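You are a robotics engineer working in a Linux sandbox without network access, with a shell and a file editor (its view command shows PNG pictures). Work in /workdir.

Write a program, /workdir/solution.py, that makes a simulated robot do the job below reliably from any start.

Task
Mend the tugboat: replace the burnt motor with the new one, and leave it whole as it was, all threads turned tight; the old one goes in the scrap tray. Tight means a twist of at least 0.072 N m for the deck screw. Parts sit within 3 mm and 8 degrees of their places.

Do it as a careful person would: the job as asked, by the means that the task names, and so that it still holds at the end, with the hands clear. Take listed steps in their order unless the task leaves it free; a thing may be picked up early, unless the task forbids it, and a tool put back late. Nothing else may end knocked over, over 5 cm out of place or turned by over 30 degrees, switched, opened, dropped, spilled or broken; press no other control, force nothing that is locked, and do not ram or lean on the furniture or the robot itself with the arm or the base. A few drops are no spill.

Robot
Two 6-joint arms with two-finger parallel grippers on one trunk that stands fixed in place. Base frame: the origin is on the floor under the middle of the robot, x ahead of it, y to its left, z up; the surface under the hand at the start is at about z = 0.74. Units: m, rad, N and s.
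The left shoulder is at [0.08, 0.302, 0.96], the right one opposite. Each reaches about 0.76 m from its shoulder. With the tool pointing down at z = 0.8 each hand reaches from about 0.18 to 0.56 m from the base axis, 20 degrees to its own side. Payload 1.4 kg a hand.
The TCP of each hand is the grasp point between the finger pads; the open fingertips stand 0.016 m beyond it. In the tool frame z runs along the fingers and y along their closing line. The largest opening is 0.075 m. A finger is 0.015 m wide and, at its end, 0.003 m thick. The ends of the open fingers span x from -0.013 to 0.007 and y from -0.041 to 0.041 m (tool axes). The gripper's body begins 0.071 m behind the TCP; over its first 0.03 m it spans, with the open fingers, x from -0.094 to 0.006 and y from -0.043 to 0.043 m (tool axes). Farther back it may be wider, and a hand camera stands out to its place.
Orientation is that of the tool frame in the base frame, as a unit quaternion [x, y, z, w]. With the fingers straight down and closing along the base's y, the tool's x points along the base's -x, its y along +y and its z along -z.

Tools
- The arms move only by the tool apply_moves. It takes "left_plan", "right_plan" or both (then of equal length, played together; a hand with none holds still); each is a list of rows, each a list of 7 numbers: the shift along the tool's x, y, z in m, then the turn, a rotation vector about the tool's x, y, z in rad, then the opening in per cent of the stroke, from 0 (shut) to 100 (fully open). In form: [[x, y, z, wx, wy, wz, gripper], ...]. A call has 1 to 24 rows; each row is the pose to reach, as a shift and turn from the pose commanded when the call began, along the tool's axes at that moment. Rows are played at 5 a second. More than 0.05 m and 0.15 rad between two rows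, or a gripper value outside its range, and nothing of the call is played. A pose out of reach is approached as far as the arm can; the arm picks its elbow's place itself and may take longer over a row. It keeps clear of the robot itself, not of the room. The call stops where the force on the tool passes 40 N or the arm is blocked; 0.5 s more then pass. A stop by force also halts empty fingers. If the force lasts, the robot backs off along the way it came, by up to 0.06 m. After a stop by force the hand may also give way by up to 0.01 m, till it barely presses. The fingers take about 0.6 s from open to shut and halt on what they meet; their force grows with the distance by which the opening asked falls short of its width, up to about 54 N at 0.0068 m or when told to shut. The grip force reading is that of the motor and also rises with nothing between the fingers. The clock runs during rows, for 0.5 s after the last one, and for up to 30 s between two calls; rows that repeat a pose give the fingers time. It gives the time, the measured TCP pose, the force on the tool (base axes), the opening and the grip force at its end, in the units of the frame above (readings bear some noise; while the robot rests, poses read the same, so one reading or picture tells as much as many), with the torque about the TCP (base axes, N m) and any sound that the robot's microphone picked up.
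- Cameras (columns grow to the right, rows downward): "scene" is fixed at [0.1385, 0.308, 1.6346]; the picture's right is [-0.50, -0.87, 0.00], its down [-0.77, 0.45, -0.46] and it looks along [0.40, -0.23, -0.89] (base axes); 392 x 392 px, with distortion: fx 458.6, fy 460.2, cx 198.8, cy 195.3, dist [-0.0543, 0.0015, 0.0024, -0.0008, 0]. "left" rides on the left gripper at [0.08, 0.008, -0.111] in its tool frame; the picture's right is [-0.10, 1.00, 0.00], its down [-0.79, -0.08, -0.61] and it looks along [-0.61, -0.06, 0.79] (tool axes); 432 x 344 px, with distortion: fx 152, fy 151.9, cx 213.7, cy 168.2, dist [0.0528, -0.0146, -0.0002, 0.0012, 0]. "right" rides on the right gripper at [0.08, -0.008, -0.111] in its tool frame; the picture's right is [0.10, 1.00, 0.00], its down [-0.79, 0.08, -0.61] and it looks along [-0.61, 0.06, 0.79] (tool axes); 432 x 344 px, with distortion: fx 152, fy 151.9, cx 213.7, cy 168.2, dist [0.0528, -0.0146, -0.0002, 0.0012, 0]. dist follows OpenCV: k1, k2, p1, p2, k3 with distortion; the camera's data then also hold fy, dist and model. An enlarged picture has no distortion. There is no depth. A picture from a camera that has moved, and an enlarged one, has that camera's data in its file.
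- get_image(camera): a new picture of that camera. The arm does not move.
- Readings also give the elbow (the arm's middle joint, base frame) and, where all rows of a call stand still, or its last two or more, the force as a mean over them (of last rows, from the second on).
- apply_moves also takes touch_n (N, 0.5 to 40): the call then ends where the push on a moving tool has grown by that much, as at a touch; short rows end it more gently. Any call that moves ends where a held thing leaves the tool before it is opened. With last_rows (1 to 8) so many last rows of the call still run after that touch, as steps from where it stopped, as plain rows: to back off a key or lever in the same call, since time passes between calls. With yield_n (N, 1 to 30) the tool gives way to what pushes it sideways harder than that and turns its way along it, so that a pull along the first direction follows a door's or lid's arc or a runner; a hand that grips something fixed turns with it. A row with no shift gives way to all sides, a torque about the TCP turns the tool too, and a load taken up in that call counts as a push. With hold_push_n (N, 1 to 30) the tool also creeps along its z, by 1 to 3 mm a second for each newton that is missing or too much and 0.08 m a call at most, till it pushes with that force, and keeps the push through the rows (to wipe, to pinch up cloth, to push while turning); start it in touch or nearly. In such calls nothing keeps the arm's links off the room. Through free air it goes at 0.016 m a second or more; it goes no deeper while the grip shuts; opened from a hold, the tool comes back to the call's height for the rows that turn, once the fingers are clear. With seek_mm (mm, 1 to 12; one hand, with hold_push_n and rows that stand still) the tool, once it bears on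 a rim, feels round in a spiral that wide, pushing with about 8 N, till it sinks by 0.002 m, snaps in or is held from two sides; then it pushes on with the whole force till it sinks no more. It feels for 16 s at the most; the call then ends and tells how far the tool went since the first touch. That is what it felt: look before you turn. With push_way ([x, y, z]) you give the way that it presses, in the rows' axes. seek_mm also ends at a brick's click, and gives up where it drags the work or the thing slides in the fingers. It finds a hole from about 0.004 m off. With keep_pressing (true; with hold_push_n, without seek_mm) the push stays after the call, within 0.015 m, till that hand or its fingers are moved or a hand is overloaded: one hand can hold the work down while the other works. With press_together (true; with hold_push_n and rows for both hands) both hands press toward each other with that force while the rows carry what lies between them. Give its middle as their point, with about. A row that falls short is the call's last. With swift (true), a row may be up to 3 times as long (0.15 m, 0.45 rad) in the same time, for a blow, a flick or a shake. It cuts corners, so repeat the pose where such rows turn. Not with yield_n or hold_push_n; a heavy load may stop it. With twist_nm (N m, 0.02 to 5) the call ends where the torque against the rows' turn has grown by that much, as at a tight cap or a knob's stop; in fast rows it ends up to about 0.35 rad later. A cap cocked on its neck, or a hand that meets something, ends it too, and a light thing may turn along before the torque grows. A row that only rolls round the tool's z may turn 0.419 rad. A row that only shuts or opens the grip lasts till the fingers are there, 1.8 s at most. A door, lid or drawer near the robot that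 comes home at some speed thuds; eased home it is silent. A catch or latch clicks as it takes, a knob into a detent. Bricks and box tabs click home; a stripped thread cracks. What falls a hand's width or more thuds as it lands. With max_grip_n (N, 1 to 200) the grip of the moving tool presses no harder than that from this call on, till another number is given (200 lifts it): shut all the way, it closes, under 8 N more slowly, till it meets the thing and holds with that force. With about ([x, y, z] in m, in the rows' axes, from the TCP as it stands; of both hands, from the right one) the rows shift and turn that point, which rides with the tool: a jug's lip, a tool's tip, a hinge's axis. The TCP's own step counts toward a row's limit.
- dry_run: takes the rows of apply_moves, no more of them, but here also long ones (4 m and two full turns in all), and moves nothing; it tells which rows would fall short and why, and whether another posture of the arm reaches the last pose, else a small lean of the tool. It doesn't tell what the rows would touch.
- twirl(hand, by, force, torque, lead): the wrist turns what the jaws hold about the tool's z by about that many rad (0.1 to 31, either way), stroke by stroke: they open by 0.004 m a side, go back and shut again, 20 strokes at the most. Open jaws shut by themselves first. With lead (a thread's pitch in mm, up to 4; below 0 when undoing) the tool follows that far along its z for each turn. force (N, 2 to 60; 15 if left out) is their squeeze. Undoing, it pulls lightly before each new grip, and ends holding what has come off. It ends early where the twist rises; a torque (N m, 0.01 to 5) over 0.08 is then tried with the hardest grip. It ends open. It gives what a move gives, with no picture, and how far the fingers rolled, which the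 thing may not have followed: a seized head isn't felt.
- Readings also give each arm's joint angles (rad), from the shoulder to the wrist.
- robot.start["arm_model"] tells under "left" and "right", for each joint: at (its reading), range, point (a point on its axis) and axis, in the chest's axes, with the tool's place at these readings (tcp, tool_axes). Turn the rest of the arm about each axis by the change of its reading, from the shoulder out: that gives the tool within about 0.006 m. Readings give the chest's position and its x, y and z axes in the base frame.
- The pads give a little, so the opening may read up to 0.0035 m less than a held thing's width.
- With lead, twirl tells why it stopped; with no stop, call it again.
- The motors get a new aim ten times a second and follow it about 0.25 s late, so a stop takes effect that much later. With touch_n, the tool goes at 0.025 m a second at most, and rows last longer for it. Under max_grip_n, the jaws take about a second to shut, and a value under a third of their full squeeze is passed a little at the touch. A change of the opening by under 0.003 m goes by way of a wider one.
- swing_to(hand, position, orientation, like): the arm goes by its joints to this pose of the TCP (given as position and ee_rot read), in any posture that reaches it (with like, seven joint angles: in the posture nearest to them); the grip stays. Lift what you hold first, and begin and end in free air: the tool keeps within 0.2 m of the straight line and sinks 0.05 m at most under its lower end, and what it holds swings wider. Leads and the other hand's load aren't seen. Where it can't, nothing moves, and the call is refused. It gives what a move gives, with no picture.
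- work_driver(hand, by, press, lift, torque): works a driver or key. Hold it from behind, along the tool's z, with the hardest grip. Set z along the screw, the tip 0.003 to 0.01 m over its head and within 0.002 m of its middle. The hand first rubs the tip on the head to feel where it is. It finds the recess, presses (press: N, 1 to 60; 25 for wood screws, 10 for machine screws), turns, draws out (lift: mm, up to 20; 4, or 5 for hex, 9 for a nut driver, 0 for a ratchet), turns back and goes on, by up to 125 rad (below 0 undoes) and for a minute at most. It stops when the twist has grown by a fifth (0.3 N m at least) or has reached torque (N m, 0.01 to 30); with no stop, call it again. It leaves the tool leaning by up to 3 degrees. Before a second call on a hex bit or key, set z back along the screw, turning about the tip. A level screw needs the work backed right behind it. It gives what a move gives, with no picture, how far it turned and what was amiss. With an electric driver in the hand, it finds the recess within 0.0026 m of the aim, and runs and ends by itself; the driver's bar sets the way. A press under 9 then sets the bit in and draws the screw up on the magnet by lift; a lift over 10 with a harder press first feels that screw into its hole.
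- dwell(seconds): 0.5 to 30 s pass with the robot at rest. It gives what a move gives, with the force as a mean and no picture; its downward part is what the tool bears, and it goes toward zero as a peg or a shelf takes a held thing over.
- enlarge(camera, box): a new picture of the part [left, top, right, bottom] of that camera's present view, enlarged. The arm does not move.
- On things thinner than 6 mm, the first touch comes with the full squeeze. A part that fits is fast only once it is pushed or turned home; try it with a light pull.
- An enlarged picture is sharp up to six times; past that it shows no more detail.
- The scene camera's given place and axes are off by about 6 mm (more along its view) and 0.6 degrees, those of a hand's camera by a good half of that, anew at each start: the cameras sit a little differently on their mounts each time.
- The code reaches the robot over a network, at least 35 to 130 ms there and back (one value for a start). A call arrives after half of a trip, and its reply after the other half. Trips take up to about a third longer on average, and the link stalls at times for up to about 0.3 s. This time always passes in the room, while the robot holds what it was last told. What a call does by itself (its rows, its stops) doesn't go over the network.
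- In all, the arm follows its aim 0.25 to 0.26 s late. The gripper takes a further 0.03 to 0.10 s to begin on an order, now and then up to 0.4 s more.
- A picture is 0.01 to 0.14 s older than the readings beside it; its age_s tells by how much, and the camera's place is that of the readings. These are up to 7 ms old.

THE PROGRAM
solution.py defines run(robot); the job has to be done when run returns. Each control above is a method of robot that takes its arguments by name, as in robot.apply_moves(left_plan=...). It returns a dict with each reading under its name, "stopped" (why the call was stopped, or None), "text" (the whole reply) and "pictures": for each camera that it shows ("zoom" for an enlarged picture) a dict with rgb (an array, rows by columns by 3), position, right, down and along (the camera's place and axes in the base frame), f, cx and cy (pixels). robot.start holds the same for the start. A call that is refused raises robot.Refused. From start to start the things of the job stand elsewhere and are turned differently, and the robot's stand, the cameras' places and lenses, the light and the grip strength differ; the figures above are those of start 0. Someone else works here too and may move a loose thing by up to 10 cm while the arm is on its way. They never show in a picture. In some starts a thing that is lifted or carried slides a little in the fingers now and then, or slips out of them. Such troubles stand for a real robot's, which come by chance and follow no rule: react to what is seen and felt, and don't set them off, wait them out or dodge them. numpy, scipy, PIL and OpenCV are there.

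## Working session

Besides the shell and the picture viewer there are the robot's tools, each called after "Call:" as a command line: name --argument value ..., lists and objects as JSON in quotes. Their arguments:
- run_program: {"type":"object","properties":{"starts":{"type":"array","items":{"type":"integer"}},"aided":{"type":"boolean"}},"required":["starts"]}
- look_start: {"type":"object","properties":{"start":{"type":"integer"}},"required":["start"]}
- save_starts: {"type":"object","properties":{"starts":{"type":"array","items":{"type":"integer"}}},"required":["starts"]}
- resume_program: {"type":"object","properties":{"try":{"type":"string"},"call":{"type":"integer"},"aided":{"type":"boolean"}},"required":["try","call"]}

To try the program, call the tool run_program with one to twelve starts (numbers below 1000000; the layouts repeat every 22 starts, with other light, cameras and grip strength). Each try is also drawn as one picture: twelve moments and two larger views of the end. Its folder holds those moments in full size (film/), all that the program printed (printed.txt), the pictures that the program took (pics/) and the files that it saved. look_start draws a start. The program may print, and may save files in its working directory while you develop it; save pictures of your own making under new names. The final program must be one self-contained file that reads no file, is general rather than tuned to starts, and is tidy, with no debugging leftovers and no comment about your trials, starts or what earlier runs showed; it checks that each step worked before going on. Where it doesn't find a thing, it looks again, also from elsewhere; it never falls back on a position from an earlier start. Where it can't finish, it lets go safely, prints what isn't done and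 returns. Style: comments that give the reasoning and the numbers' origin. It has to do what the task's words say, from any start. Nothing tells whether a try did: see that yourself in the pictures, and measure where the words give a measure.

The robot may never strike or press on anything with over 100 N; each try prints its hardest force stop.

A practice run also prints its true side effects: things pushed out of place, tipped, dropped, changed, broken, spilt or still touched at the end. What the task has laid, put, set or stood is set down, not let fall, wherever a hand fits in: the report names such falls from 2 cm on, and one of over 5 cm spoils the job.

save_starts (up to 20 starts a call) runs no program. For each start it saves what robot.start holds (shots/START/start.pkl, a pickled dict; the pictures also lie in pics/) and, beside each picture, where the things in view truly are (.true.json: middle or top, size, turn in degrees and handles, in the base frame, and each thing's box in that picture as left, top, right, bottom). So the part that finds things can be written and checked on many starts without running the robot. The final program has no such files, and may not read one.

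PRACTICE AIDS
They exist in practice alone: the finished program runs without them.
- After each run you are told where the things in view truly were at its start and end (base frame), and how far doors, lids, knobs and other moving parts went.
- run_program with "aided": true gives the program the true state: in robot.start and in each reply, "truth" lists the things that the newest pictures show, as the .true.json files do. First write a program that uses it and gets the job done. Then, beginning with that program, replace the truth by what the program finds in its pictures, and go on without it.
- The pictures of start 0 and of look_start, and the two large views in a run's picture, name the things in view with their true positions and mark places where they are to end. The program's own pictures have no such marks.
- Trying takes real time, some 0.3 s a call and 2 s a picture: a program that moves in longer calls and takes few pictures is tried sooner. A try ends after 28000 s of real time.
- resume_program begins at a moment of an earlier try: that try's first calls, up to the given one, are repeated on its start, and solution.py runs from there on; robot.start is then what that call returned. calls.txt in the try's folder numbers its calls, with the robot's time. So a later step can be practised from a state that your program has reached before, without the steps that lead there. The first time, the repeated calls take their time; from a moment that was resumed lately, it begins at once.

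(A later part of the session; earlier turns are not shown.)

```bash
cd /workdir/dev; cat src/e_bench.py
```

```text
# ------------------------------------------------------------------------------------------------------------- bench

Viewpoint = namedtuple('Viewpoint', 'camera screens')


class Chart:
    """The table from above, in square cells: which have been seen, and which of those show the bare mat."""
    CELL = 3.
    PLACES = np.mgrid[-290:350:CELL, -480:380:CELL, 0:1][..., 0].transpose(1, 2, 0)

    def __init__(self):
        self.seen, self.bare = np.zeros((2, *self.PLACES.shape[:2]), bool)

    def cells(self, points):
        cells = np.round((points[..., :2] - self.PLACES[0, 0, :2]) / self.CELL).astype(int)
        return tuple(np.moveaxis(cells.clip(0, np.array(self.seen.shape) - 1), -1, 0))

    def cover(self, corners, grow=0.):
        """The cells under a convex thing, grown by so many mm."""
        outline = cv2.convexHull(np.column_stack(self.cells(corners)[::-1]).astype('i4'))
        cells = cv2.fillConvexPoly(np.zeros(self.seen.shape, 'u1'), outline, 1)
        return self.distance(cells == 0) <= grow

    def distance(self, cells):
        """For each of these cells, how far the nearest other one is, in mm."""
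        return self.CELL * cv2.distanceTransform(cells.astype('u1'), cv2.DIST_L2, 5).clip(0, 999)

    def add(self, view, known):
        """Enter what a view shows between the known bodies. Returns the cells in which it shows something else."""
        places = self.PLACES.reshape(-1, 3)
        shown = view.shows(places + .5 * UP, known, 4).reshape(self.seen.shape)
        shown &= unit(view.camera[:3, 3] - self.PLACES)[..., 2] > .4  # a flatter look smears things too much
        sample = shown & (self.bare | ~self.seen) & (np.linalg.norm(self.PLACES, axis=2) < 300)
        if sample.sum() < 200:
            return np.zeros_like(shown)
        colour = view.sample(view.pixels(self.PLACES))
        tint = colour / (colour.sum(2, keepdims=True) + 1)  # a shadow leaves the tint as it is
        other = np.linalg.norm(tint - np.median(tint[sample], axis=0), axis=2) > .05
        other = cv2.medianBlur(other.astype('u1'), 3) > 0
        self.seen |= shown
        self.bare[shown] = ~other[shown]
        return shown & other

    def spots(self, cells, width, count):
        """The places where a patch of about this width stands out most from its surroundings."""
        core, round_it = (cv2.GaussianBlur(cells.astype('f4'), (0, 0), width / self.CELL * k) for k in (.3, .8))
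        merit = core - 1.5 * round_it
        peaks = (merit == cv2.dilate(merit, np.ones((int(width / self.CELL) | 1,) * 2, 'u1'))) & (merit > .08)
        return self.PLACES[peaks][np.argsort(-merit[peaks])][:count]


class Bench:
    """What is known of the things on the table, how to find them, and how to move among them."""
    RESTS = {'left': ((270, 430, 980), 30), 'right': ((260, -300, 980), 0)}  # base frame; out of the other arm's way
    HULL_PLAY = (1, 1, .2, .002, .002, .015)  # in the stand's chocks
    LIKENESS = .58  # share of a thing's edges that have to show; look-alikes stay under a half

    def __init__(self, robot):
        self.link = Link(robot)
        self.left, self.right = Arm(self.link, 'left'), Arm(self.link, 'right')
        self.scene, self.chart = Lens(self.link, 'scene'), Chart()
        self.hull = None  # its pose, once the stand is found
        self.fitted = {'wheelhouse', 'deck', 'clip', 'burnt motor'}
        self.crooked = {}  # poses in the hull of those of them that do not sit right
        self.loose = {}  # poses of the things that lie on the table
        self.out = {self.left, self.right}  # arms that are neither at rest nor holding the boat

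    def boat(self):
        closed = 'deck' in self.fitted
        parts = sorted(self.fitted & {'deck', 'wheelhouse'} if closed else self.fitted)
        return Body(CLOSED_HULL if closed else OPEN_HULL, self.hull, self.HULL_PLAY,
                    [(SHAPES[name], HOME[name]) for name in parts])

    def known(self, without=()):
        fixed = [] if self.hull is None else [Body(STAND, np.eye(4)), self.boat()]
        return fixed + [Body(SHAPES[name], T) for name, T in self.loose.items() if name not in without]

    def screens(self, camera_arm=None):
        """What of the robot may stand in a camera's way."""
        return [body for arm in (self.left, self.right) if arm is not camera_arm
                for body in (*arm.screens(), arm.limbs())]

    def look(self, arm):
        """Measure the hand's pose against the stand and the boat. Returns whether that worked."""
        stand, boat, *others = self.known()
        view = arm.shoot(np.r_[STAND.corners, gunwale(60)], 6 + 2 * arm.unsure, self.screens(arm) + others)
        if arm.learn(view, [stand, boat]):
            self.hull = boat.T
            return True
        return False

    # Moving

    def heights(self, without=()):
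        """How high the things on the table may reach, for each cell of the chart."""
        bare, heights = self.chart.bare.copy(), np.zeros(self.chart.bare.shape)
        for body in self.known():
            bare |= self.chart.cover(apply(body.T, body.shape.corners), 15)
        for body in self.known(without):
            for shape, T in body.riders:
                for solid in shape.solids:
                    corners = apply(body.T @ T, solid.corners)
                    top = corners[:, 2].max() * self.chart.cover(corners, 3)
                    if shape is TRAY:
                        top[self.chart.cover(apply(body.T, TRAY_FLOOR))] = TRAY_FLOOR[0, 2]
                    heights = np.maximum(heights, top)
        # The arms keep clear of the robot's own frame, up to 170 mm ahead and 865 mm high (found with dry runs).
        heights[apply(self.link.stand, self.chart.PLACES)[..., 0] < 175] = 870 - self.link.stand[2, 3]
        # Other things count as tall as the screwdriver's handle; behind the boat they may rise like the leaflet.
        leaflet = 2.7 * self.chart.distance(~bare) * (self.chart.PLACES[..., 0] > 60)
        other = ~bare & (self.chart.seen | (leaflet > 0))
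        return np.maximum(heights, cv2.dilate(other * leaflet.clip(34, 280), np.ones((3, 3))))

    def clearance(self, T, points, heights):
        points = apply(T, points)
        return (points[:, 2] - heights[self.chart.cells(points)]).min()

    def travel(self, arm, goal, opening=None):
        """Go to a pose by the joints, as low as clears everything, so that a part that slips out does not fall far."""
        for other in self.out - {arm}:
            self.rest(other)
        self.out.add(arm)
        self.swing(arm, goal, opening)

    def swing(self, arm, goal, opening=None):
        arm.opening, arm.trim = arm.opening if opening is None else opening, np.zeros(3)
        start, end = arm.planned, arm.joints(goal)[0]
        if arm.chain.margin(end) < 0:
            raise Failed(f'the {arm.name} arm does not reach')
        heights, points, s, best = self.heights(), arm.outline(), np.linspace(0, 1, 60)[:, None], (-np.inf, None)
        for lift in (0, .04, .08, .12, .17, .23, .3, .4, .5):  # rad at the shoulder, taken back at the wrist
            path = start + (end - start) * (s if lift == 0 else ((s - .12) / .76).clip(0, 1))
            path += lift * (np.minimum(s, 1 - s) / .18).clip(0, 1) * [0, -1, 0, 1, 0, 0]
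            poses = [arm.pose_at(q) for q in path.clip(*(arm.chain.range + [.01, -.01]).T)]
            clear = [self.clearance(T, points, heights) for T in poses]
            spare = min(clear) - min(14, clear[0] - 2, clear[-1] - 2)
            if spare > best[0] + 1 or spare > 0:
                best = spare, poses
            if spare > 0:
                break
        spare, poses = best
        if spare < -25:  # up to this, the heights may just be on the safe side
            raise Failed(f'there is no clear way for the {arm.name} hand')
        rows = [arm.aim]
        for T, following in zip(poses, poses[1:]):
            if (np.array(miss(rows[-1], following)) > ((16, 5) if arm.load else (30, 7))).any():
                rows.append(T)
        if not arm.follow(rows[1:] + [goal] * 2) and miss(arm.true, goal)[0] > 30:
            raise Failed(f'the {arm.name} arm was stopped on its way')

    def rest(self, arm):
        place, yaw = self.RESTS[arm.name]
        self.out.discard(arm)
        self.swing(arm, inv(self.link.stand) @ pose(place, down(yaw)))

    # Finding

    def scene_view(self):
        """The table in the scene camera, whose pose is corrected by the stand where that shows."""
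        expected, screens = inv(self.link.stand) @ self.scene.pose, self.screens()
        if self.hull is not None and not self.scene.checked:
            bodies = self.known()[:2]
            view = self.scene.shoot(expected, STAND.corners, 40, screens)
            view.swing_camera(bodies, 25 * view.f / np.linalg.norm(expected[:3, 3]))
            view.fit(bodies, np.diag([6, 6, 6, .01, .01, .01]) ** 2, expected=expected)
            if bodies[0].share > .6:
                expected, self.scene.pose, self.scene.checked = view.camera, self.link.stand @ view.camera, True
        return self.scene.shoot(expected, box((-260, 260), (-400, 300), (0,)), 0, screens)

    def lookout(self, arm, place):
        """A pose from which the hand's camera sees this place just short of the fingertips, from 260 mm above it."""
        way = place - arm.shoulder[:2]
        for pitch in (25, 15, 35, 5, 45, 55):
            ray = np.r_[unit(way) * np.tan(np.radians(pitch + 15)), -1]
            axes = down(bearing(way), pitch)
            T = tool_at(np.r_[place, 0] - 260 * ray, axes, arm.eye[:3, 3])
            if arm.margin(T) > .05 and (self.hull is None or self.clearance(T, arm.outline(), self.heights()) > 15):
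                return T
        return None

    def views(self):
        """Wide views of the table and the lenses that took them: first those for which no arm has to move."""
        for arm in self.out:
            yield arm.lens, arm.shoot(screens=self.screens(arm))
        yield self.scene, self.scene_view()
        for arm, place in ((self.left, (-110, 60)), (self.left, (110, 60)),
                           (self.right, (-110, -200)), (self.right, (110, -200))):
            T = self.lookout(arm, place)
            if T is not None:
                self.travel(arm, T)
                if self.hull is not None:
                    self.look(arm)
                yield arm.lens, arm.shoot(screens=self.screens(arm))
        for arm in list(self.out):
            self.rest(arm)
        yield self.scene, self.scene_view()

    def match(self, lens, view, shape, T, reach, yaws, known, riders=()):
        """Fit a shape that lies within reach mm of T, in an enlarged part of a view. Returns its share and pose."""
        corners, near = apply(T, shape.corners), len(yaws) < 9
        if not near:  # it may be turned any way
            corners = post(*T[:2, 3], np.linalg.norm(shape.corners[:, :2], axis=1).max(), 0, corners[:, 2].max())
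        view = lens.shoot(view.camera, corners, reach + 4, [*view.screens, *known])
        # Where a hand's own pose is in doubt, the thing may seem to float or to lean; far from where the hand last saw
        # the stand, its pitch may be off by 0.05 rad. Only the tray is large enough to tell its height by its size.
        arm, doubt = {arm.lens: arm for arm in (self.left, self.right)}.get(lens), 1
        if arm:
            blind = .05 * min(1, np.abs(arm.q - arm.looked_at).max())
            doubt = max(1, .7 * arm.unsure, blind * np.linalg.norm(T[:2, 3] - view.camera[:2, 3]))
        heights = range(-12, 13, 4) if near and shape is TRAY else (0,)
        body = Body(shape, T, (8, 8, .5 + doubt, .01 + doubt / 300, .01 + doubt / 300, .2), riders)
        view.place_body(body, reach, [raised(T, z) @ level(yaw=yaw) for z, yaw in product(heights, yaws)], doubt / 8)
        view.fit([body], spans=(12, 8, 5, 3, 2) if doubt > 3 or len(heights) > 1 else (6, 4, 3, 2))
        return body.share * (body.seen > (.2 if near else .4) * len(body.edges(view.camera[:3, 3]))), body.T

    def search(self, shape, places, reach, riders=()):
        """The pose of a shape that stands near one of the places that a view suggests, or None if no view shows it."""
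        for lens, view in self.views():
            known, best = self.known(), (0, None)
            for place in places(view):
                start = level(*place[:2], -shape.corners[:, 2].min())
                share, T = self.match(lens, view, shape, start, reach, range(0, 360, 8), known, riders)
                if share > best[0] and not any(body.hides(T[None, :3, 3] * [1, 1, 0] + 2 * UP, T[:3, 3] + 99 * UP, 0)[0]
                                               for body in known if body.shape is not TRAY):
                    best = share, T
                if best[0] > .75:
                    break
            if best[0] > self.LIKENESS:
                return best[1]
        return None

    def find(self, name):
        """Look for a loose thing among the unexplained patches of about its size."""
        shape, before = SHAPES[name], self.loose.pop(name, None)
        width = np.sqrt(np.ptp(shape.corners[:, :2], axis=0).prod())

        def patches(view):
            return view.on_level(view.pixels(self.chart.spots(self.chart.add(view, self.known()), width, 5)), 10)
        try:
            T = self.search(shape, patches, 8 + .35 * width)
        finally:
            if before is not None:  # it is looked at again before it is touched
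                self.loose[name] = before
        if T is None:
            raise Failed(f'the {name} is not to be seen standing on the table')
        turned = name in ('wheelhouse', 'clip') and abs(heading(T if before is None else inv(before) @ T)) > 90
        self.loose[name] = level(*T[:2, 3], -shape.corners[:, 2].min(), heading(T) + 180 * turned)  # ends look alike

    def locate(self, arm, name, reach, likeness=LIKENESS):
        """Measure a loose thing afresh with a hand's camera. Returns whether it is within reach mm of where it was."""
        T, view = self.loose[name], Viewpoint(arm.true @ arm.eye, arm.screens() + self.screens(arm))
        start = level(*T[:3, 3], heading(T))
        share, T = self.match(arm.lens, view, SHAPES[name], start, reach, range(-16, 17, 8), self.known([name]))
        if share > likeness:
            self.loose[name] = level(*T[:3, 3], heading(T))
        return share > likeness

    def find_stand(self):
        """Look for the boat under the largest blue patches, one of which is the roof of its wheelhouse."""
        def roofs(view):
            tint = view.smooth / (view.smooth.sum(2, keepdims=True) + 30)
            blue = (tint[..., 2] > tint[..., 1] + .06) & (tint[..., 2] > tint[..., 0] + .12)
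            _, _, sizes, middles = cv2.connectedComponentsWithStats(blue.astype('u1'))
            places = view.on_level(middles[1:][np.argsort(-sizes[1:, cv2.CC_STAT_AREA])[:8]], 84)
            return places[np.linalg.norm(places[:, :2], axis=1) < 300]
        riders = [(CLOSED_HULL, np.eye(4)), (DECK, HOME['deck']), (WHEELHOUSE, HOME['wheelhouse'])]
        T = self.search(STAND, roofs, 45, riders)
        if T is None:
            raise Failed('the boat is not to be seen')
        found = level(*T[:2, 3], 0, heading(T))
        self.link.stand, self.hull = self.link.stand @ found, np.eye(4)
        for arm in (self.left, self.right):
            arm.aim = inv(found) @ arm.aim

    def survey(self):
        """Chart the table round the stand, looking from more places while over a tenth of it is unseen."""
        near = self.chart.cover(box((-200, 200), (-300, 240), (0,))) & ~self.chart.cover(STAND.corners, 45)
        for _, view in self.views():
            self.chart.add(view, self.known())
            if self.chart.seen[near].mean() > .9:
                break
```

```bash
cd /workdir/dev; cat src/f_parts.py
```

```text
# ------------------------------------------------------------------------------------------------- handling the parts

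class Grip:
    """One way to hold a part: the fingertips' place on it, the hand's yaw and pitch, and its width there."""

    def __init__(self, place, yaw, pitch, width, opening, force, in_boat=True, skew=0):
        self.place, self.width, self.opening, self.force, self.in_boat = place, width, opening, force, in_boat
        self.skew, self.pose = skew, tool_at(place, down(yaw + skew, pitch))  # of the tool, in the part's frame


def motor_grips():
    """Across the can, aft of the cradle's tabs, or (on the table only) from end to end. The tips clear the ground.

    Far out the hand has to lean along the arm, however the motor lies; a skew grip then serves to bring it nearer.
    """
    for pitch, yaw in product((0, -10, 10, 20, -20, 30, 40, 46, 50, 53), (90, -90, 0, 180)):
        z = -4 + 4 * abs(np.sin(np.radians(pitch)))
        if yaw % 180 == 0:
            yield Grip((0, 6, z), yaw, pitch, 37, 52, 15, False)
            continue
        yield Grip((0, 3.5, z), yaw, pitch, 19.3, 32, 25, -10 <= pitch <= 20 if yaw == 90 else 10 <= pitch <= 30)
        for skew, side in product((15, 28, 38, 46, 55, 63, 72), (1, -1)) if pitch >= 30 else ():
            yield Grip((0, skew / 16, z), yaw, pitch, 19.3, 46 + skew / 8, 25, False, skew * side)


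# The first grips of the snap-fit parts leave room for the right hand on the bow.
GRIPS = {'wheelhouse': [Grip((0, -10, 17), yaw, pitch, 39, 54, 30) for yaw, pitch in (
             (90, -20), (90, -10), (90, -30), (-90, 15), (-90, 30), (-90, 40), (90, 0), (90, 15), (90, 30), (-90, 0))],
         'deck': [Grip((*FUNNEL, 23), yaw, pitch, 20, 36, 30)
                  for yaw, pitch in product((0, -30, 30, -60, 60, 90, -90), (20, 30, 5))],
         'clip': [Grip((0, 0, 9), yaw, pitch, 26.4, 36, 20) for yaw, pitch in (
             (90, 0), (90, -10), (90, -20), (-90, 0), (-90, 10), (-90, 20), (-90, 30), (90, 10), (90, 20), (90, 30))],
         'new motor': list(motor_grips()), 'burnt motor': list(motor_grips())}
# Where on the hull, and with what lean, the right hand keeps the boat down while these parts are pulled.
SNAP_FITS = {'wheelhouse': ((0, -57, 52), 55), 'clip': ((-2, -31, 50), 62)}


def backed(T, distance):
    """The tool pose drawn back along its fingers."""
    return T @ pose((0, 0, -distance))


class Handler(Bench):
    """Takes parts off the boat, lays them down, picks them up and puts them on."""
    HOVER = 50  # above a part's grip or seat: where the hand arrives, clear of everything on the boat
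    LOW_HOVER = 36  # the same on the table, clear of the part itself and of the tray's rim

    def __init__(self, robot):
        super().__init__(robot)
        self.holding = None  # the right hand's pose while it keeps the boat down
        self.barred = []  # places on the table that a hand did not get down to

    def aim_at(self, arm, goal):
        """Come down in stages to a pose in the air near the boat, which may depend on what the looks show."""
        for _ in range(3):
            way = between(arm.aim, raised(goal(), 16), 10) + [raised(goal(), dz) for dz in (13, 10, 10)]
            arm.follow(way, free=False)
            seen = self.look(arm)
            arm.creep(raised(goal(), 5))
            arm.creep(goal())
            if seen and np.linalg.norm(arm.astray[:2]) < 1.5:
                return
        if not seen:
            raise Failed(f'the {arm.name} hand does not make out the boat')

    def hold_boat(self, place, lean):
        """Press the right hand's shut fingertips on the boat, leaning far over to leave room for the left hand."""
        arm = self.right
        choices = [tool_at(apply(self.hull, place), down(yaw, lean) @ rot(UP * np.pi / 2)) for yaw in (55, 45, 65)]
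        T = next((T for T in choices if arm.margin(T, raised(T, 45)) > .05), None)
        if T is None:
            raise Failed('the right hand does not reach the boat')
        self.out.discard(arm)
        self.swing(arm, backed(raised(T, 30), 25), 0)
        self.look(arm)
        self.aim_at(arm, lambda: raised(T, 10))
        arm.move(raised(T, -2), 3, free=False)
        arm.press(8)
        self.holding = T
        arm.press(22, 8)

    def release_boat(self):
        if self.holding is not None:
            T, self.holding = self.holding, None
            self.right.follow([raised(T, z) for z in (0, 5, 10, 17)] + [backed(raised(T, 25), d) for d in (0, 12, 25)])
            self.rest(self.right)

    def close_on(self, arm, name, grip, where):
        """Shut the fingers on a part that stands at this pose. Returns whether they hold it."""
        arm.jaws(0, grip.force)
        extra = arm.gap - grip.width
        if not -3.5 < extra < 3.5 + abs(grip.skew) / 3:
            arm.jaws(grip.opening)
            return False
        # The fingers bring it to their middle and turn it their way, but for 4 degrees to each mm of extra width.
        T = inv(arm.true) @ where @ level(yaw=grip.skew - np.clip(grip.skew, -4 * abs(extra), 4 * abs(extra)))
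        T[1, 3] -= apply(T, grip.place)[1]
        arm.load, arm.grip, arm.taken = (name, T), grip, T
        return True

    def check_load(self, arm):
        """Measure how the part sits in the fingers. Returns whether it is still much as it was taken.

        Each measurement starts from that pose, so that their errors do not add up. A part can only slide along the
        pads, mostly downward, and tip about the closing line; such poses have to fit clearly better to be believed.
        """
        name, T, best, seen = arm.load[0], arm.taken, .3, 20
        view = arm.lens.shoot(arm.eye, apply(arm.load[1], SHAPES[name].corners), 16,
                              [Body(hand_shape(arm.gap), np.eye(4))])
        for tilts in ((), (0,), np.linspace(.12, .48, 4), np.linspace(-.12, -.48, 4)):
            body = Body(SHAPES[name], T, (1.2, 1.2, 2.5, .04, .04, .06))
            if len(tilts):
                view.place_body(body, 12, [tool_at(TIP + sink * UP, rot([0, tilt, 0])) @ T
                                           for tilt, sink in product(tilts, range(-1, 12, 3))])
            view.fit([body], spans=(14, 9, 6, 4, 3, 2))
            seen = max(seen, body.seen)  # so that a pose gains nothing by hiding its edges behind the fingers
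            if body.matched / seen > best and abs(body.T[1, 3] - T[1, 3]) < 3:
                best, arm.load = body.matched / seen + .14, (name, body.T)
            if best > .86:
                break
        self.note('load', name, round(best - .14, 2), difference(T, arm.load[1]))
        return best > .55 and (np.array(miss(T, arm.load[1])) < (4.5, 8)).all()

    def rise(self, arm, height=30):
        arm.follow([raised(arm.aim, dz) for dz in (3, 6, 10, 15, *np.linspace(22, height, 3), height)])

    # Choosing grips and places

    def ease(self, arm, grip, T, heights=None):
        """The arm's joint margin for a part at T, or -1 if the hand would touch something there."""
        if heights is not None and self.clearance(T @ grip.pose, hand_points(grip.opening), heights) < 0:
            return -1
        tool = T @ (inv(arm.load[1]) if arm.load and grip is arm.grip else grip.pose)
        return arm.margin(tool, raised(tool, self.HOVER if heights is None else self.LOW_HOVER))

    def home_ways(self, name):
        """The grips with which the left hand can work on a part at its place in the boat; cramped ones come last."""
        eases = {grip: self.ease(self.left, grip, HOME[name]) for grip in GRIPS[name] if grip.in_boat}
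        grips = sorted((grip for grip in eases if eases[grip] > .03), key=lambda grip: -min(eases[grip], .12))
        if not grips:
            raise Failed(f'the left hand does not reach the place of the {name}')
        return [(self.left, grip) for grip in grips]

    def access(self, name, T, way, heights):
        """The ease of taking a loose part at T; it is slight where the boat would hide the part from the hand."""
        arm, grip = way
        eye = apply(raised(T @ grip.pose, self.LOW_HOVER), arm.eye[:3, 3])
        hidden = self.boat().hides(apply(T, SHAPES[name].corners), eye, 0).mean() > .4
        return min(self.ease(arm, grip, T, heights), .06 if hidden else .2)

    def takers(self, name, ways, tried):
        """The ways, not yet tried twice, in which a loose part can be taken: straight grips and bent arms first."""
        heights = self.heights([name])
        eases = {way: self.access(name, self.loose[name], way, heights) for way in ways if tried.count(way) < 2}
        return sorted((way for way in eases if eases[way] > .05), key=lambda way: abs(way[1].skew) / 100 - eases[way])

    def parking(self, name, arm, grip, ways):
        """A pose on the bare mat, near the boat, where this arm and grip can lay a part for one of the ways."""
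        shape, heights, free = SHAPES[name], self.heights([name]), self.chart.bare.copy()
        for body in self.known([name]):
            free &= ~self.chart.cover(apply(body.T, body.shape.corners), 0 if body.shape is STAND else 22)
        room = self.chart.distance(free)
        points = np.r_[shape.corners, box((-18, 0, 18), (-18, 0, 18), (0,)) + grip.place]
        turns = range(-150, 181, 30) if 'motor' in name else (0, 20, -20, 45, -45, 90, -90)
        spots = [(np.hypot(x + 40, y - 40) + abs(turn), x, y, turn)
                 for x, y, turn in product(range(-190, 150, 16), range(-300, 250, 16), turns)
                 if room[self.chart.cells(np.array([x, y]))] > 20
                 and all(np.hypot(*(place - (x, y))) > 50 for place in self.barred)]
        for _, x, y, turn in sorted(spots):
            T = level(x, y, -shape.corners[:, 2].min(), turn)
            if (room[self.chart.cells(apply(T, points))].min() > 14 and self.ease(arm, grip, T, heights) > .12
                    and any(self.access(name, T, way, heights) > .12 for way in ways)):
                return T
        return None

    def tray_spot(self, arm, grip):
        """A pose in the scrap tray, as near its middle as may be, where this arm and grip can lay the burnt motor.

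        The hand reaches farther if the motor comes down on one end; the other end then drops by 15 mm at most.
        """
        tray, heights = self.loose['scrap tray'], self.heights(['burnt motor'])
        outward = unit(tray[:2, 3] - arm.shoulder[:2])
        for shift, tilt, turn in product((0, 12), (0, .2, .4), (0, 20, -20, 45, -45, 70, -70)):
            T = level(*(tray[:2, 3] - shift * outward), 0, bearing(outward) + turn - hand_yaw(grip.pose))
            T = T @ pose(R=rot(-tilt * grip.pose[:3, 1]))
            T = raised(T, TRAY_FLOOR[0, 2] - apply(T, BURNT_MOTOR.corners)[:, 2].min())
            if self.ease(arm, grip, T, heights) > .1:
                return T
        return None

    # On the table

    def lay_down(self, arm, T):
        """Lower the load from just above until it stands at T, let go and rise.

        The height may be several mm off, so the hand goes on until it lags by more than friction accounts for.
        """
        name, G = arm.load[0], inv(arm.load[1])
        arm.follow(between(arm.aim, raised(T @ G, 12), 7) + between(raised(T @ G, 12), T @ G, 2), free=False)
        for _ in range(7):
            if arm.astray[2] < -2.4:
                break
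            arm.move(raised(arm.aim, -2), 1, free=False)
        self.note('laid', name)
        if arm.true[2, 3] > (T @ G)[2, 3] + 14:
            self.barred.append(T[:2, 3])
            raise Failed(f'the hand is stopped too high to let the {name} go')
        arm.press(2)
        self.loose[name] = level(*(arm.true @ inv(G))[:2, 3], T[2, 3], heading(arm.true @ inv(G)))
        arm.release()
        self.rise(arm, self.LOW_HOVER - 4)

    def park(self, arm, ways):
        """Lay the load on the mat, where it can be taken again in one of these ways."""
        name, chosen = arm.load[0], None
        for _ in range(5):
            T = self.parking(name, arm, arm.grip, ways)
            if T is None:
                raise Failed(f'there is no room to put the {name} down')
            if chosen is not None and miss(T, chosen)[0] < 35 and miss(T, chosen)[1] < 25:
                break
            chosen = T
            self.travel(arm, raised(T @ inv(arm.load[1]), self.LOW_HOVER))
            self.check_load(arm)
            self.look(arm)
            self.chart.add(arm.shoot(screens=self.screens(arm)), self.known())
        arm.move(raised(T @ inv(arm.load[1]), self.LOW_HOVER))
        self.lay_down(arm, T)

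    def pick_up(self, name, arm, grip, again):
        """Take a loose part, unless it turns out to lie elsewhere; then its new place is noted.

        From a low angle as few as four in ten of its edges may show. That will do once it has been looked for again.
        """
        likeness = .36 if again else self.LIKENESS

        def goal(height=0):
            return raised(self.loose[name] @ grip.pose, height)
        self.travel(arm, goal(self.LOW_HOVER), grip.opening)
        self.look(arm)
        if not self.locate(arm, name, 16, likeness):
            return self.find(name)
        if self.ease(arm, grip, self.loose[name], self.heights([name])) < .02:
            return None
        arm.move(goal(32), 8)
        arm.creep(goal(24))
        if not self.locate(arm, name, 6, likeness):
            return self.find(name)
        arm.creep(goal(14))
        arm.creep(goal())
        if self.close_on(arm, name, grip, self.loose[name]):
            self.chart.bare |= self.chart.cover(apply(self.loose.pop(name), SHAPES[name].corners), 15)
        self.rise(arm, self.LOW_HOVER - 4)
        return self.check_load(arm) if arm.load else self.find(name)

    def fetch(self, name, wanted):
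        """Get a part into a hand in one of the ways that wanted() lists, laying it elsewhere first if need be."""
        tried = []
        for _ in range(10):
            ways, arm = wanted(), next((arm for arm in (self.left, self.right) if arm.load), None)
            if arm and (arm, arm.grip) in ways:
                return arm
            if arm:
                self.park(arm, ways)
                tried = []
                continue
            way = next(iter(self.takers(name, ways, tried)), None)
            if way is None:
                others = self.takers(name, list(product((self.left, self.right), GRIPS[name])), tried)
                way = next((way for way in others if self.parking(name, *way, ways) is not None), None)
            if way is None:
                self.find(name)
                raise Failed(f'neither hand can take the {name} where it lies')
            self.pick_up(name, *way, bool(tried))
            tried.append(way)
        raise Failed(f'the {name} could not be picked up')

    def scrap(self):
        """Lay the burnt motor in the scrap tray; where the left hand does not reach that, the right one takes over."""
        def wanted():
            holder = [(arm, arm.grip) for arm in (self.left, self.right) if arm.load]
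            return ([way for way in holder if self.tray_spot(*way) is not None]
                    or [way for way in product((self.left, self.right), GRIPS['burnt motor'])
                        if way[1].opening < 40 and self.tray_spot(*way) is not None])
        for _ in range(6):
            arm = self.fetch('burnt motor', wanted)
            T, before = self.tray_spot(arm, arm.grip), self.loose['scrap tray']
            self.travel(arm, raised(T @ inv(arm.load[1]), self.LOW_HOVER))
            self.check_load(arm)
            self.look(arm)
            if not self.locate(arm, 'scrap tray', 25):
                self.find('scrap tray')
                continue
            T = pose(self.loose['scrap tray'][:3, 3] - before[:3, 3]) @ T
            if arm.margin(raised(T @ inv(arm.load[1]), self.LOW_HOVER)) > .02:
                arm.move(raised(T @ inv(arm.load[1]), self.LOW_HOVER - 4), 8)
                return self.lay_down(arm, T)
        raise Failed('the hand does not get to the scrap tray')

    # On the boat

    def pull(self, arm):
        """Pull a snap fit apart, harder by steps; they let go at 10 to 12 N. Returns whether it did."""
        self.link.heard, height = '', arm.true[2, 3]
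        for force in (8, 12, 16, 20, 24):
            arm.press(-force, 4 - force)
            if 'pop' in self.link.heard or arm.true[2, 3] > height + 6:
                return True
        return False

    def take_off(self, name):
        """Pull a part straight up off the boat with the left hand; against a snap fit the right one keeps the boat."""
        (arm, grip), seat = self.home_ways(name)[0], self.crooked.get(name, HOME[name])

        def goal(height=0):
            return raised(self.hull @ seat @ grip.pose, height)
        self.travel(arm, goal(self.HOVER), grip.opening)
        self.look(arm)
        if name in SNAP_FITS:
            self.hold_boat(*SNAP_FITS[name])
        for _ in range(3):
            self.aim_at(arm, lambda: goal(24))
            arm.creep(goal(), 5)
            if self.close_on(arm, name, grip, self.hull @ seat) and (name not in SNAP_FITS or self.pull(arm)):
                break
            arm.release()
            self.rise(arm, 40)
        else:
            raise Failed(f'the {name} does not come off')
        self.fitted.remove(name)
        self.crooked.pop(name, None)
        arm.follow(between(arm.aim, goal(14), 3) + [goal(height) for height in (19, 25, 31, 38, 38)], free=False)
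        self.release_boat()
        self.check_load(arm)
        self.look(arm)

    def seat_of(self, arm, name):
        """The pose in the hull of a part that is at or near its place, by a hand's camera; None if it isn't seen."""
        others = [(SHAPES[n], HOME[n]) for n in self.fitted - {name} if name != 'wheelhouse' or n == 'deck']
        screens = [*arm.screens(), *self.screens(arm), Body(CLOSED_HULL, self.hull, riders=others)]
        start, best = self.hull @ HOME[name], (.45, None)
        view = arm.shoot(apply(start, SHAPES[name].corners), 14, screens)
        for height in (0, 4, 8):
            body = Body(SHAPES[name], raised(start, height), (2, 2, 2, .08, .08, .08))
            view.fit([body], spans=(14, 9, 6, 4, 3, 2))
            if body.share > best[0]:
                best = body.share + .05, inv(self.hull) @ body.T
        return best[1]

    def put_on(self, name, wary):
        """Lower the load into its place, press it home and let go. Returns whether it was heard to snap in.

        It stays in the hand if it twice comes to rest too high or, when wary, if it has slid or fails to snap.
        """
        arm, clear = self.left, 10 if 'motor' in name else 16  # mm above its seat at which it begins to enter

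        def goal(height=0):
            return raised(self.hull @ HOME[name], height) @ inv(arm.load[1])

        def loose():
            return name in SNAP_FITS and 'snap' not in self.link.heard
        self.travel(arm, goal(self.HOVER - 5))
        for _ in range(2):
            self.look(arm)
            if not self.check_load(arm) and wary:
                break
            self.aim_at(arm, lambda: goal(clear + 3))
            self.link.heard, force = '', 0
            arm.creep(goal(clear - 3), 2)
            arm.move(goal(), 2, free=False)
            self.note('down', name)
            while force < (24 if loose() else 8):
                arm.press(force + 4, force)
                force += 4
            for start in (force, 2):  # a part that was pressed askew may only snap once the hand eases off
                arm.press(2, start)
            snapped = name in SNAP_FITS and not loose()
            if not snapped:
                self.look(arm)
                self.check_load(arm)
            self.note('pressed', name, difference(self.hull @ HOME[name], arm.true @ arm.load[1]))
            if snapped or arm.true[2, 3] < goal(2.7)[2, 3] and not (wary and loose()):
                arm.release()
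                self.fitted.add(name)
                self.rise(arm, 40)
                return snapped
            self.rise(arm, 36)
        return False
```

```bash
cd /workdir/dev; cat src/g_job.py src/h_run.py
```

```text
# ------------------------------------------------------------------------------------------------------------ the job

class Job(Handler):
    LEANS = (20, 28)  # degrees; the first keeps the fingers' slanted backs off the funnel, the second reaches farther
    SCREW_OPENING = 20  # clear of the 8 mm head and of the deck's rim, 15 mm from the aft screw
    SCREW_POINT = TIP + (3, 0, 0)  # of the leaning fingertips, the part that comes lowest
    THREAD = 1800  # degrees from free to seated: 4 mm of thread with a pitch of 0.8 mm
    FULL_GRIP = 200  # lifts the limit on the grip

    def __init__(self, robot):
        super().__init__(robot)
        self.lean, self.seated = self.LEANS[0], {}  # how high each screw's head was seen before it was undone
        self.driven = {screw: 0. for screw in SCREWS}  # degrees clockwise since it was last seated or free
        self.idle = {screw: [] for screw in SCREWS}  # twists read while it ran free
        self.missing = None  # a part that has slipped out and is not yet found

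    def begin(self):
        for arm in (self.right, self.left):
            self.rest(arm)
        if self.hull is None:
            self.find_stand()
        for arm in (self.right, self.left):
            arm.calibrate()
        self.survey()
        for name in ('scrap tray', 'new motor'):
            self.find(name)

    # Screws

    def on_screw(self, screw, yaw, z):
        return tool_at(apply(self.hull, (*SCREWS[screw], z)), down(yaw, self.lean), self.SCREW_POINT)

    def reach_screw(self, screw):
        """Bring the left hand over a screw. Returns the yaws, at most 150 degrees apart, between which it can turn."""
        for self.lean in self.LEANS:
            good = [yaw for yaw in range(-120, 91, 5) if self.left.margin(self.on_screw(screw, yaw, 56)) > .11]
            yaws = max(np.split(good, np.flatnonzero(np.diff(good) > 5) + 1), key=len)
            if len(yaws) > 22:
                break
        if len(yaws) < 13:
            raise Failed(f'the left hand cannot turn the {screw} screw')
        middle, half = yaws.mean(), min(np.ptp(yaws), 150) / 2
        self.travel(self.left, self.on_screw(screw, middle, 90), self.SCREW_OPENING)
        self.look(self.left)
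        self.left.move(self.on_screw(screw, middle, 68), 10)
        return middle - half, middle + half

    def arc(self, screw, start, end, z, step=8.):
        count = int(np.ceil(abs(end - start) / step))
        return [self.on_screw(screw, yaw, z) for yaw in np.linspace(start, end, 1 + count)[1:]]

    def hop(self, screw, yaw):
        """Lift the open fingers clear of the head and turn them to this yaw."""
        arm, now = self.left, hand_yaw(self.left.aim)
        poses = [self.on_screw(screw, now, z) for z in (58, 64, 66) if z > apply(arm.aim, self.SCREW_POINT)[2]]
        arm.follow(poses + self.arc(screw, now, yaw, 66, 19) + [self.on_screw(screw, yaw, 63)], swift=True)

    def straddle(self, screw, yaw, z, look):
        """Come down round a screw's head with the fingers open."""
        arm = self.left
        self.hop(screw, yaw)
        if look and not self.look(arm) and not self.look(arm):
            raise Failed('the boat is not to be seen sitting in its stand')
        arm.follow([self.on_screw(screw, yaw, z + dz) for dz in (6, 3, 1, 0, 0)], free=False)

    def stroke(self, screw, end, force, **options):
        """Grip a screw's head, turn to this yaw while pressing down, and let go.

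        Returns the twist against the fingers at the end, or None if they did not get there holding the head.
        """
        arm, twist = self.left, None
        arm.jaws(0, force)
        before = arm.true
        if 6 < arm.gap < 10:  # the head is 8 mm wide
            z = min(apply(arm.aim, self.SCREW_POINT)[2] + 1, apply(before, self.SCREW_POINT)[2])
            if arm.follow(self.arc(screw, hand_yaw(arm.aim), end, z), 4.5, free=False, **options):
                twist = arm.value('torque')[2]
            self.driven[screw] -= np.degrees(difference(before, arm.true)[5])
        self.note('turned', screw, abs(np.degrees(difference(before, arm.true)[5])), twist or 0)
        arm.jaws(self.SCREW_OPENING)
        return twist

    def head_height(self, screw, yaw):
        """How high a screw's head is: where the line of sight to it passes the screw's axis. None if it isn't seen."""
        arm, axis = self.left, np.array(SCREWS[screw])
        for turn in (0, -25, -50):
            self.hop(screw, yaw + turn)
            self.look(arm)
            cap = Body(SCREW_CAP, self.hull @ level(*axis, 57), (1, 1, 0, 0, 0, 0))
            view = arm.shoot(cap.T[:3, 3], 14)
            view.place_body(cap, 5, [cap.T])
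            view.fit([cap], spans=(6, 4, 3, 2))
            eye, place = apply(inv(self.hull), [view.camera[:3, 3], cap.T[:3, 3]])
            ray = place - eye
            nearest = eye + ray * ((axis - eye[:2]) @ ray[:2]) / (ray[:2] @ ray[:2])
            self.note('head', screw, cap.share, nearest)
            if cap.share > .4 and np.linalg.norm(nearest[:2] - axis) < 2.5:
                return nearest[2]
        raise Failed(f'the {screw} screw is not to be seen in its hole')

    def undo(self, screw):
        """Turn a screw out of its thread; it stays standing in the deck's hole, its head 4 mm higher."""
        low, high = self.reach_screw(screw)
        self.seated.setdefault(screw, self.head_height(screw, high))
        twist, needed = 0, self.THREAD + 100
        for count in range(60):
            self.straddle(screw, low, 53, count % 4 == 0 or twist is None)
            twist = self.stroke(screw, high, self.FULL_GRIP if self.driven[screw] > -200 else 25)
            turned = -self.driven[screw]
            if turned > needed:
                short = self.seated[screw] + 4 - self.head_height(screw, high)
                # The two heights may be 1.3 mm off together; more of that is granted the longer it has been turned.
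                if short < 1.3 * turned / self.THREAD:
                    self.driven[screw] = 0
                    return self.rise(self.left)
                needed = turned + min(short, 4) / 4 * self.THREAD
                if needed > 3 * self.THREAD:
                    break
        raise Failed(f'the {screw} screw does not come loose')

    def run_in(self, screw, low, high):
        """Turn a screw in until it begins to resist. The twists read on the way are those of the joints' friction."""
        twist = 0
        for count in range(40):
            share = self.driven[screw] / self.THREAD
            self.straddle(screw, high, max(53, 55.5 - 4 * share), count % 4 == 0 or twist is None)
            twist = self.stroke(screw, low, 25 if share < .75 else self.FULL_GRIP, twist_nm=.07)
            if share < .75 and twist is not None:
                self.idle[screw].append(twist)
            elif share > 1.3 or share >= .75 and (twist is None or twist > np.median(self.idle[screw]) + .07):
                return
        raise Failed(f'the {screw} screw does not run in')

    def tighten(self, screw):
        """Run a screw in, then go on by 40 degrees at a time until the twist has twice been 0.11 N m over the idle one.

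        That is the 0.072 asked for plus the scatter of the readings. The twist grows by about 0.04 with each stroke.
        Longer ones won't do: once the pads slip, at 0.1 to 0.2 N m, they roll along the head and drag the boat.
        """
        low, high = self.reach_screw(screw)
        self.run_in(screw, low, high)
        arm, twists = self.left, []
        while sum(twist > np.median(self.idle[screw]) + .11 for twist in twists) < 2:
            if len(twists) > 30:
                raise Failed(f'the {screw} screw does not go tight')
            self.straddle(screw, low, 53, True)
            deck = apply(arm.true, self.SCREW_POINT)[2]  # fingertips that drag on it shift the boat
            arm.follow([self.on_screw(screw, low, deck + 1)] * 2, free=False)
            arm.jaws(15)  # to pass inside the deck's rim
            arm.follow(self.arc(screw, low, low + 40, deck + 1) + [self.on_screw(screw, low + 40, deck - 1)] * 2,
                       free=False)
            twists.append(self.stroke(screw, low, self.FULL_GRIP) or 0)
        if self.driven[screw] < .9 * self.THREAD and self.head_height(screw, high) > self.seated[screw] + 2:
            raise Failed(f'the {screw} screw jams before it is down')
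        print(f'The {screw} screw is tight at {max(twists) - np.median(self.idle[screw]):.2f} N m.')
        self.rise(arm)

    # Parts

    def remove(self, name):
        if name in self.fitted:
            self.take_off(name)
        if self.left.load:
            self.park(self.left, [(self.left, self.left.grip)])

    def scrap_motor(self):
        if 'burnt motor' in self.fitted:
            self.take_off('burnt motor')
        if not self.scrapped():
            self.scrap()

    def scrapped(self):
        if 'burnt motor' not in self.loose:
            return False
        place = apply(inv(self.loose['scrap tray']), self.loose['burnt motor'][:3, 3])
        return (np.abs(place[:2]) < TRAY_FLOOR[1, :2]).all()

    def inspect(self, name):
        """Look how a part sits on the boat, and note it unless that is safely within the 3 mm and 8 degrees asked."""
        self.look(self.left)
        seat = self.seat_of(self.left, name)
        self.note('seat', name, seat is not None and difference(HOME[name], seat))
        if seat is None:
            raise Failed(f'the {name} is not to be seen in its place')
        shift, turn = miss(seat, HOME[name])
        print(f'The {name} sits {shift:.1f} mm and {turn:.1f} degrees from its place.')
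        if shift > 2.7 or turn > 7:
            self.crooked[name] = seat

    def install(self, name):
        """Fetch a part and put it on; take it off again as long as it does not sit right."""
        for count in range(7):
            if name in self.crooked:
                self.take_off(name)
            if name not in self.fitted:
                self.fetch(name, lambda: self.home_ways(name))
                if self.put_on(name, count < 2):
                    return print(f'The {name} has snapped home.')
            if self.left.load:  # laid down, it can be taken with a fresh grip
                self.park(self.left, self.home_ways(name))
                continue
            self.inspect(name)
            if name not in self.crooked:
                return
        raise Failed(f'the {name} does not sit in its place')

    # Mishaps

    def recover(self):
        """Get the hands into the open, and find a part that has slipped out: back on the boat, or on the table."""
        for arm in self.out:
            if arm.load and arm.gap < arm.grip.width - 3.5:
                self.missing = arm.load[0]
                arm.release()
            if apply(arm.true, TIP)[2] < 100:
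                self.rise(arm, 35)
        self.release_boat()
        name, arm = self.missing, self.left
        if name is None:
            return
        self.travel(arm, raised(self.hull @ HOME[name] @ self.home_ways(name)[0][1].pose, self.HOVER), 54)
        self.look(arm)
        seat = self.seat_of(arm, name)
        if seat is None:
            self.fitted.discard(name)
            self.find(name)
        else:  # however well it lies, it has not been pressed home
            self.fitted.add(name)
            self.crooked[name] = seat
        self.missing = None

    def give_up(self):
        """Leave things safe: the boat let go, any part laid down, and the arms drawn back."""
        actions = [self.release_boat]
        for arm in (self.left, self.right):
            actions += [lambda arm=arm: arm.load and self.park(arm, [(arm, arm.grip)]), lambda arm=arm: self.rest(arm)]
        for action in actions:
            try:
                action()
            except (Failed, self.link.robot.Refused) as error:
                print(f'While drawing back: {error}')

    def attempt(self, text, step):
        for count in range(4):
            try:
                if count:
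                    self.recover()
                step()
                return True
            except (Failed, self.link.robot.Refused) as error:
                print(f'While trying to {text}: {error}')
        return False

    def note(self, *a):
        pass

    def steps(self):
        return [('find the boat, the tray and the new motor', self.begin),
                ('take the wheelhouse off', lambda: self.remove('wheelhouse')),
                ('undo the aft screw', lambda: self.undo('aft')),
                ('undo the fore screw', lambda: self.undo('fore')),
                ('take the deck off', lambda: self.remove('deck')),
                ('take the clip off', lambda: self.remove('clip')),
                ('put the burnt motor in the scrap tray', self.scrap_motor),
                ('put the new motor in', lambda: self.install('new motor')),
                ('put the clip on', lambda: self.install('clip')),
                ('put the deck on', lambda: self.install('deck')),
                ('tighten the aft screw', lambda: self.tighten('aft')),
                ('tighten the fore screw', lambda: self.tighten('fore')),
                ('put the wheelhouse on', lambda: self.install('wheelhouse')),
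                ('move the hands clear', lambda: self.rest(self.left))]


def run(robot):
    job = Job(robot)
    steps = job.steps()
    while steps and job.attempt(*steps[0]):
        steps.pop(0)
    if steps:
        job.give_up()
        print('Not done: ' + '; '.join(text for text, _ in steps) + '.')
    else:
        print('The tugboat is mended.')
```

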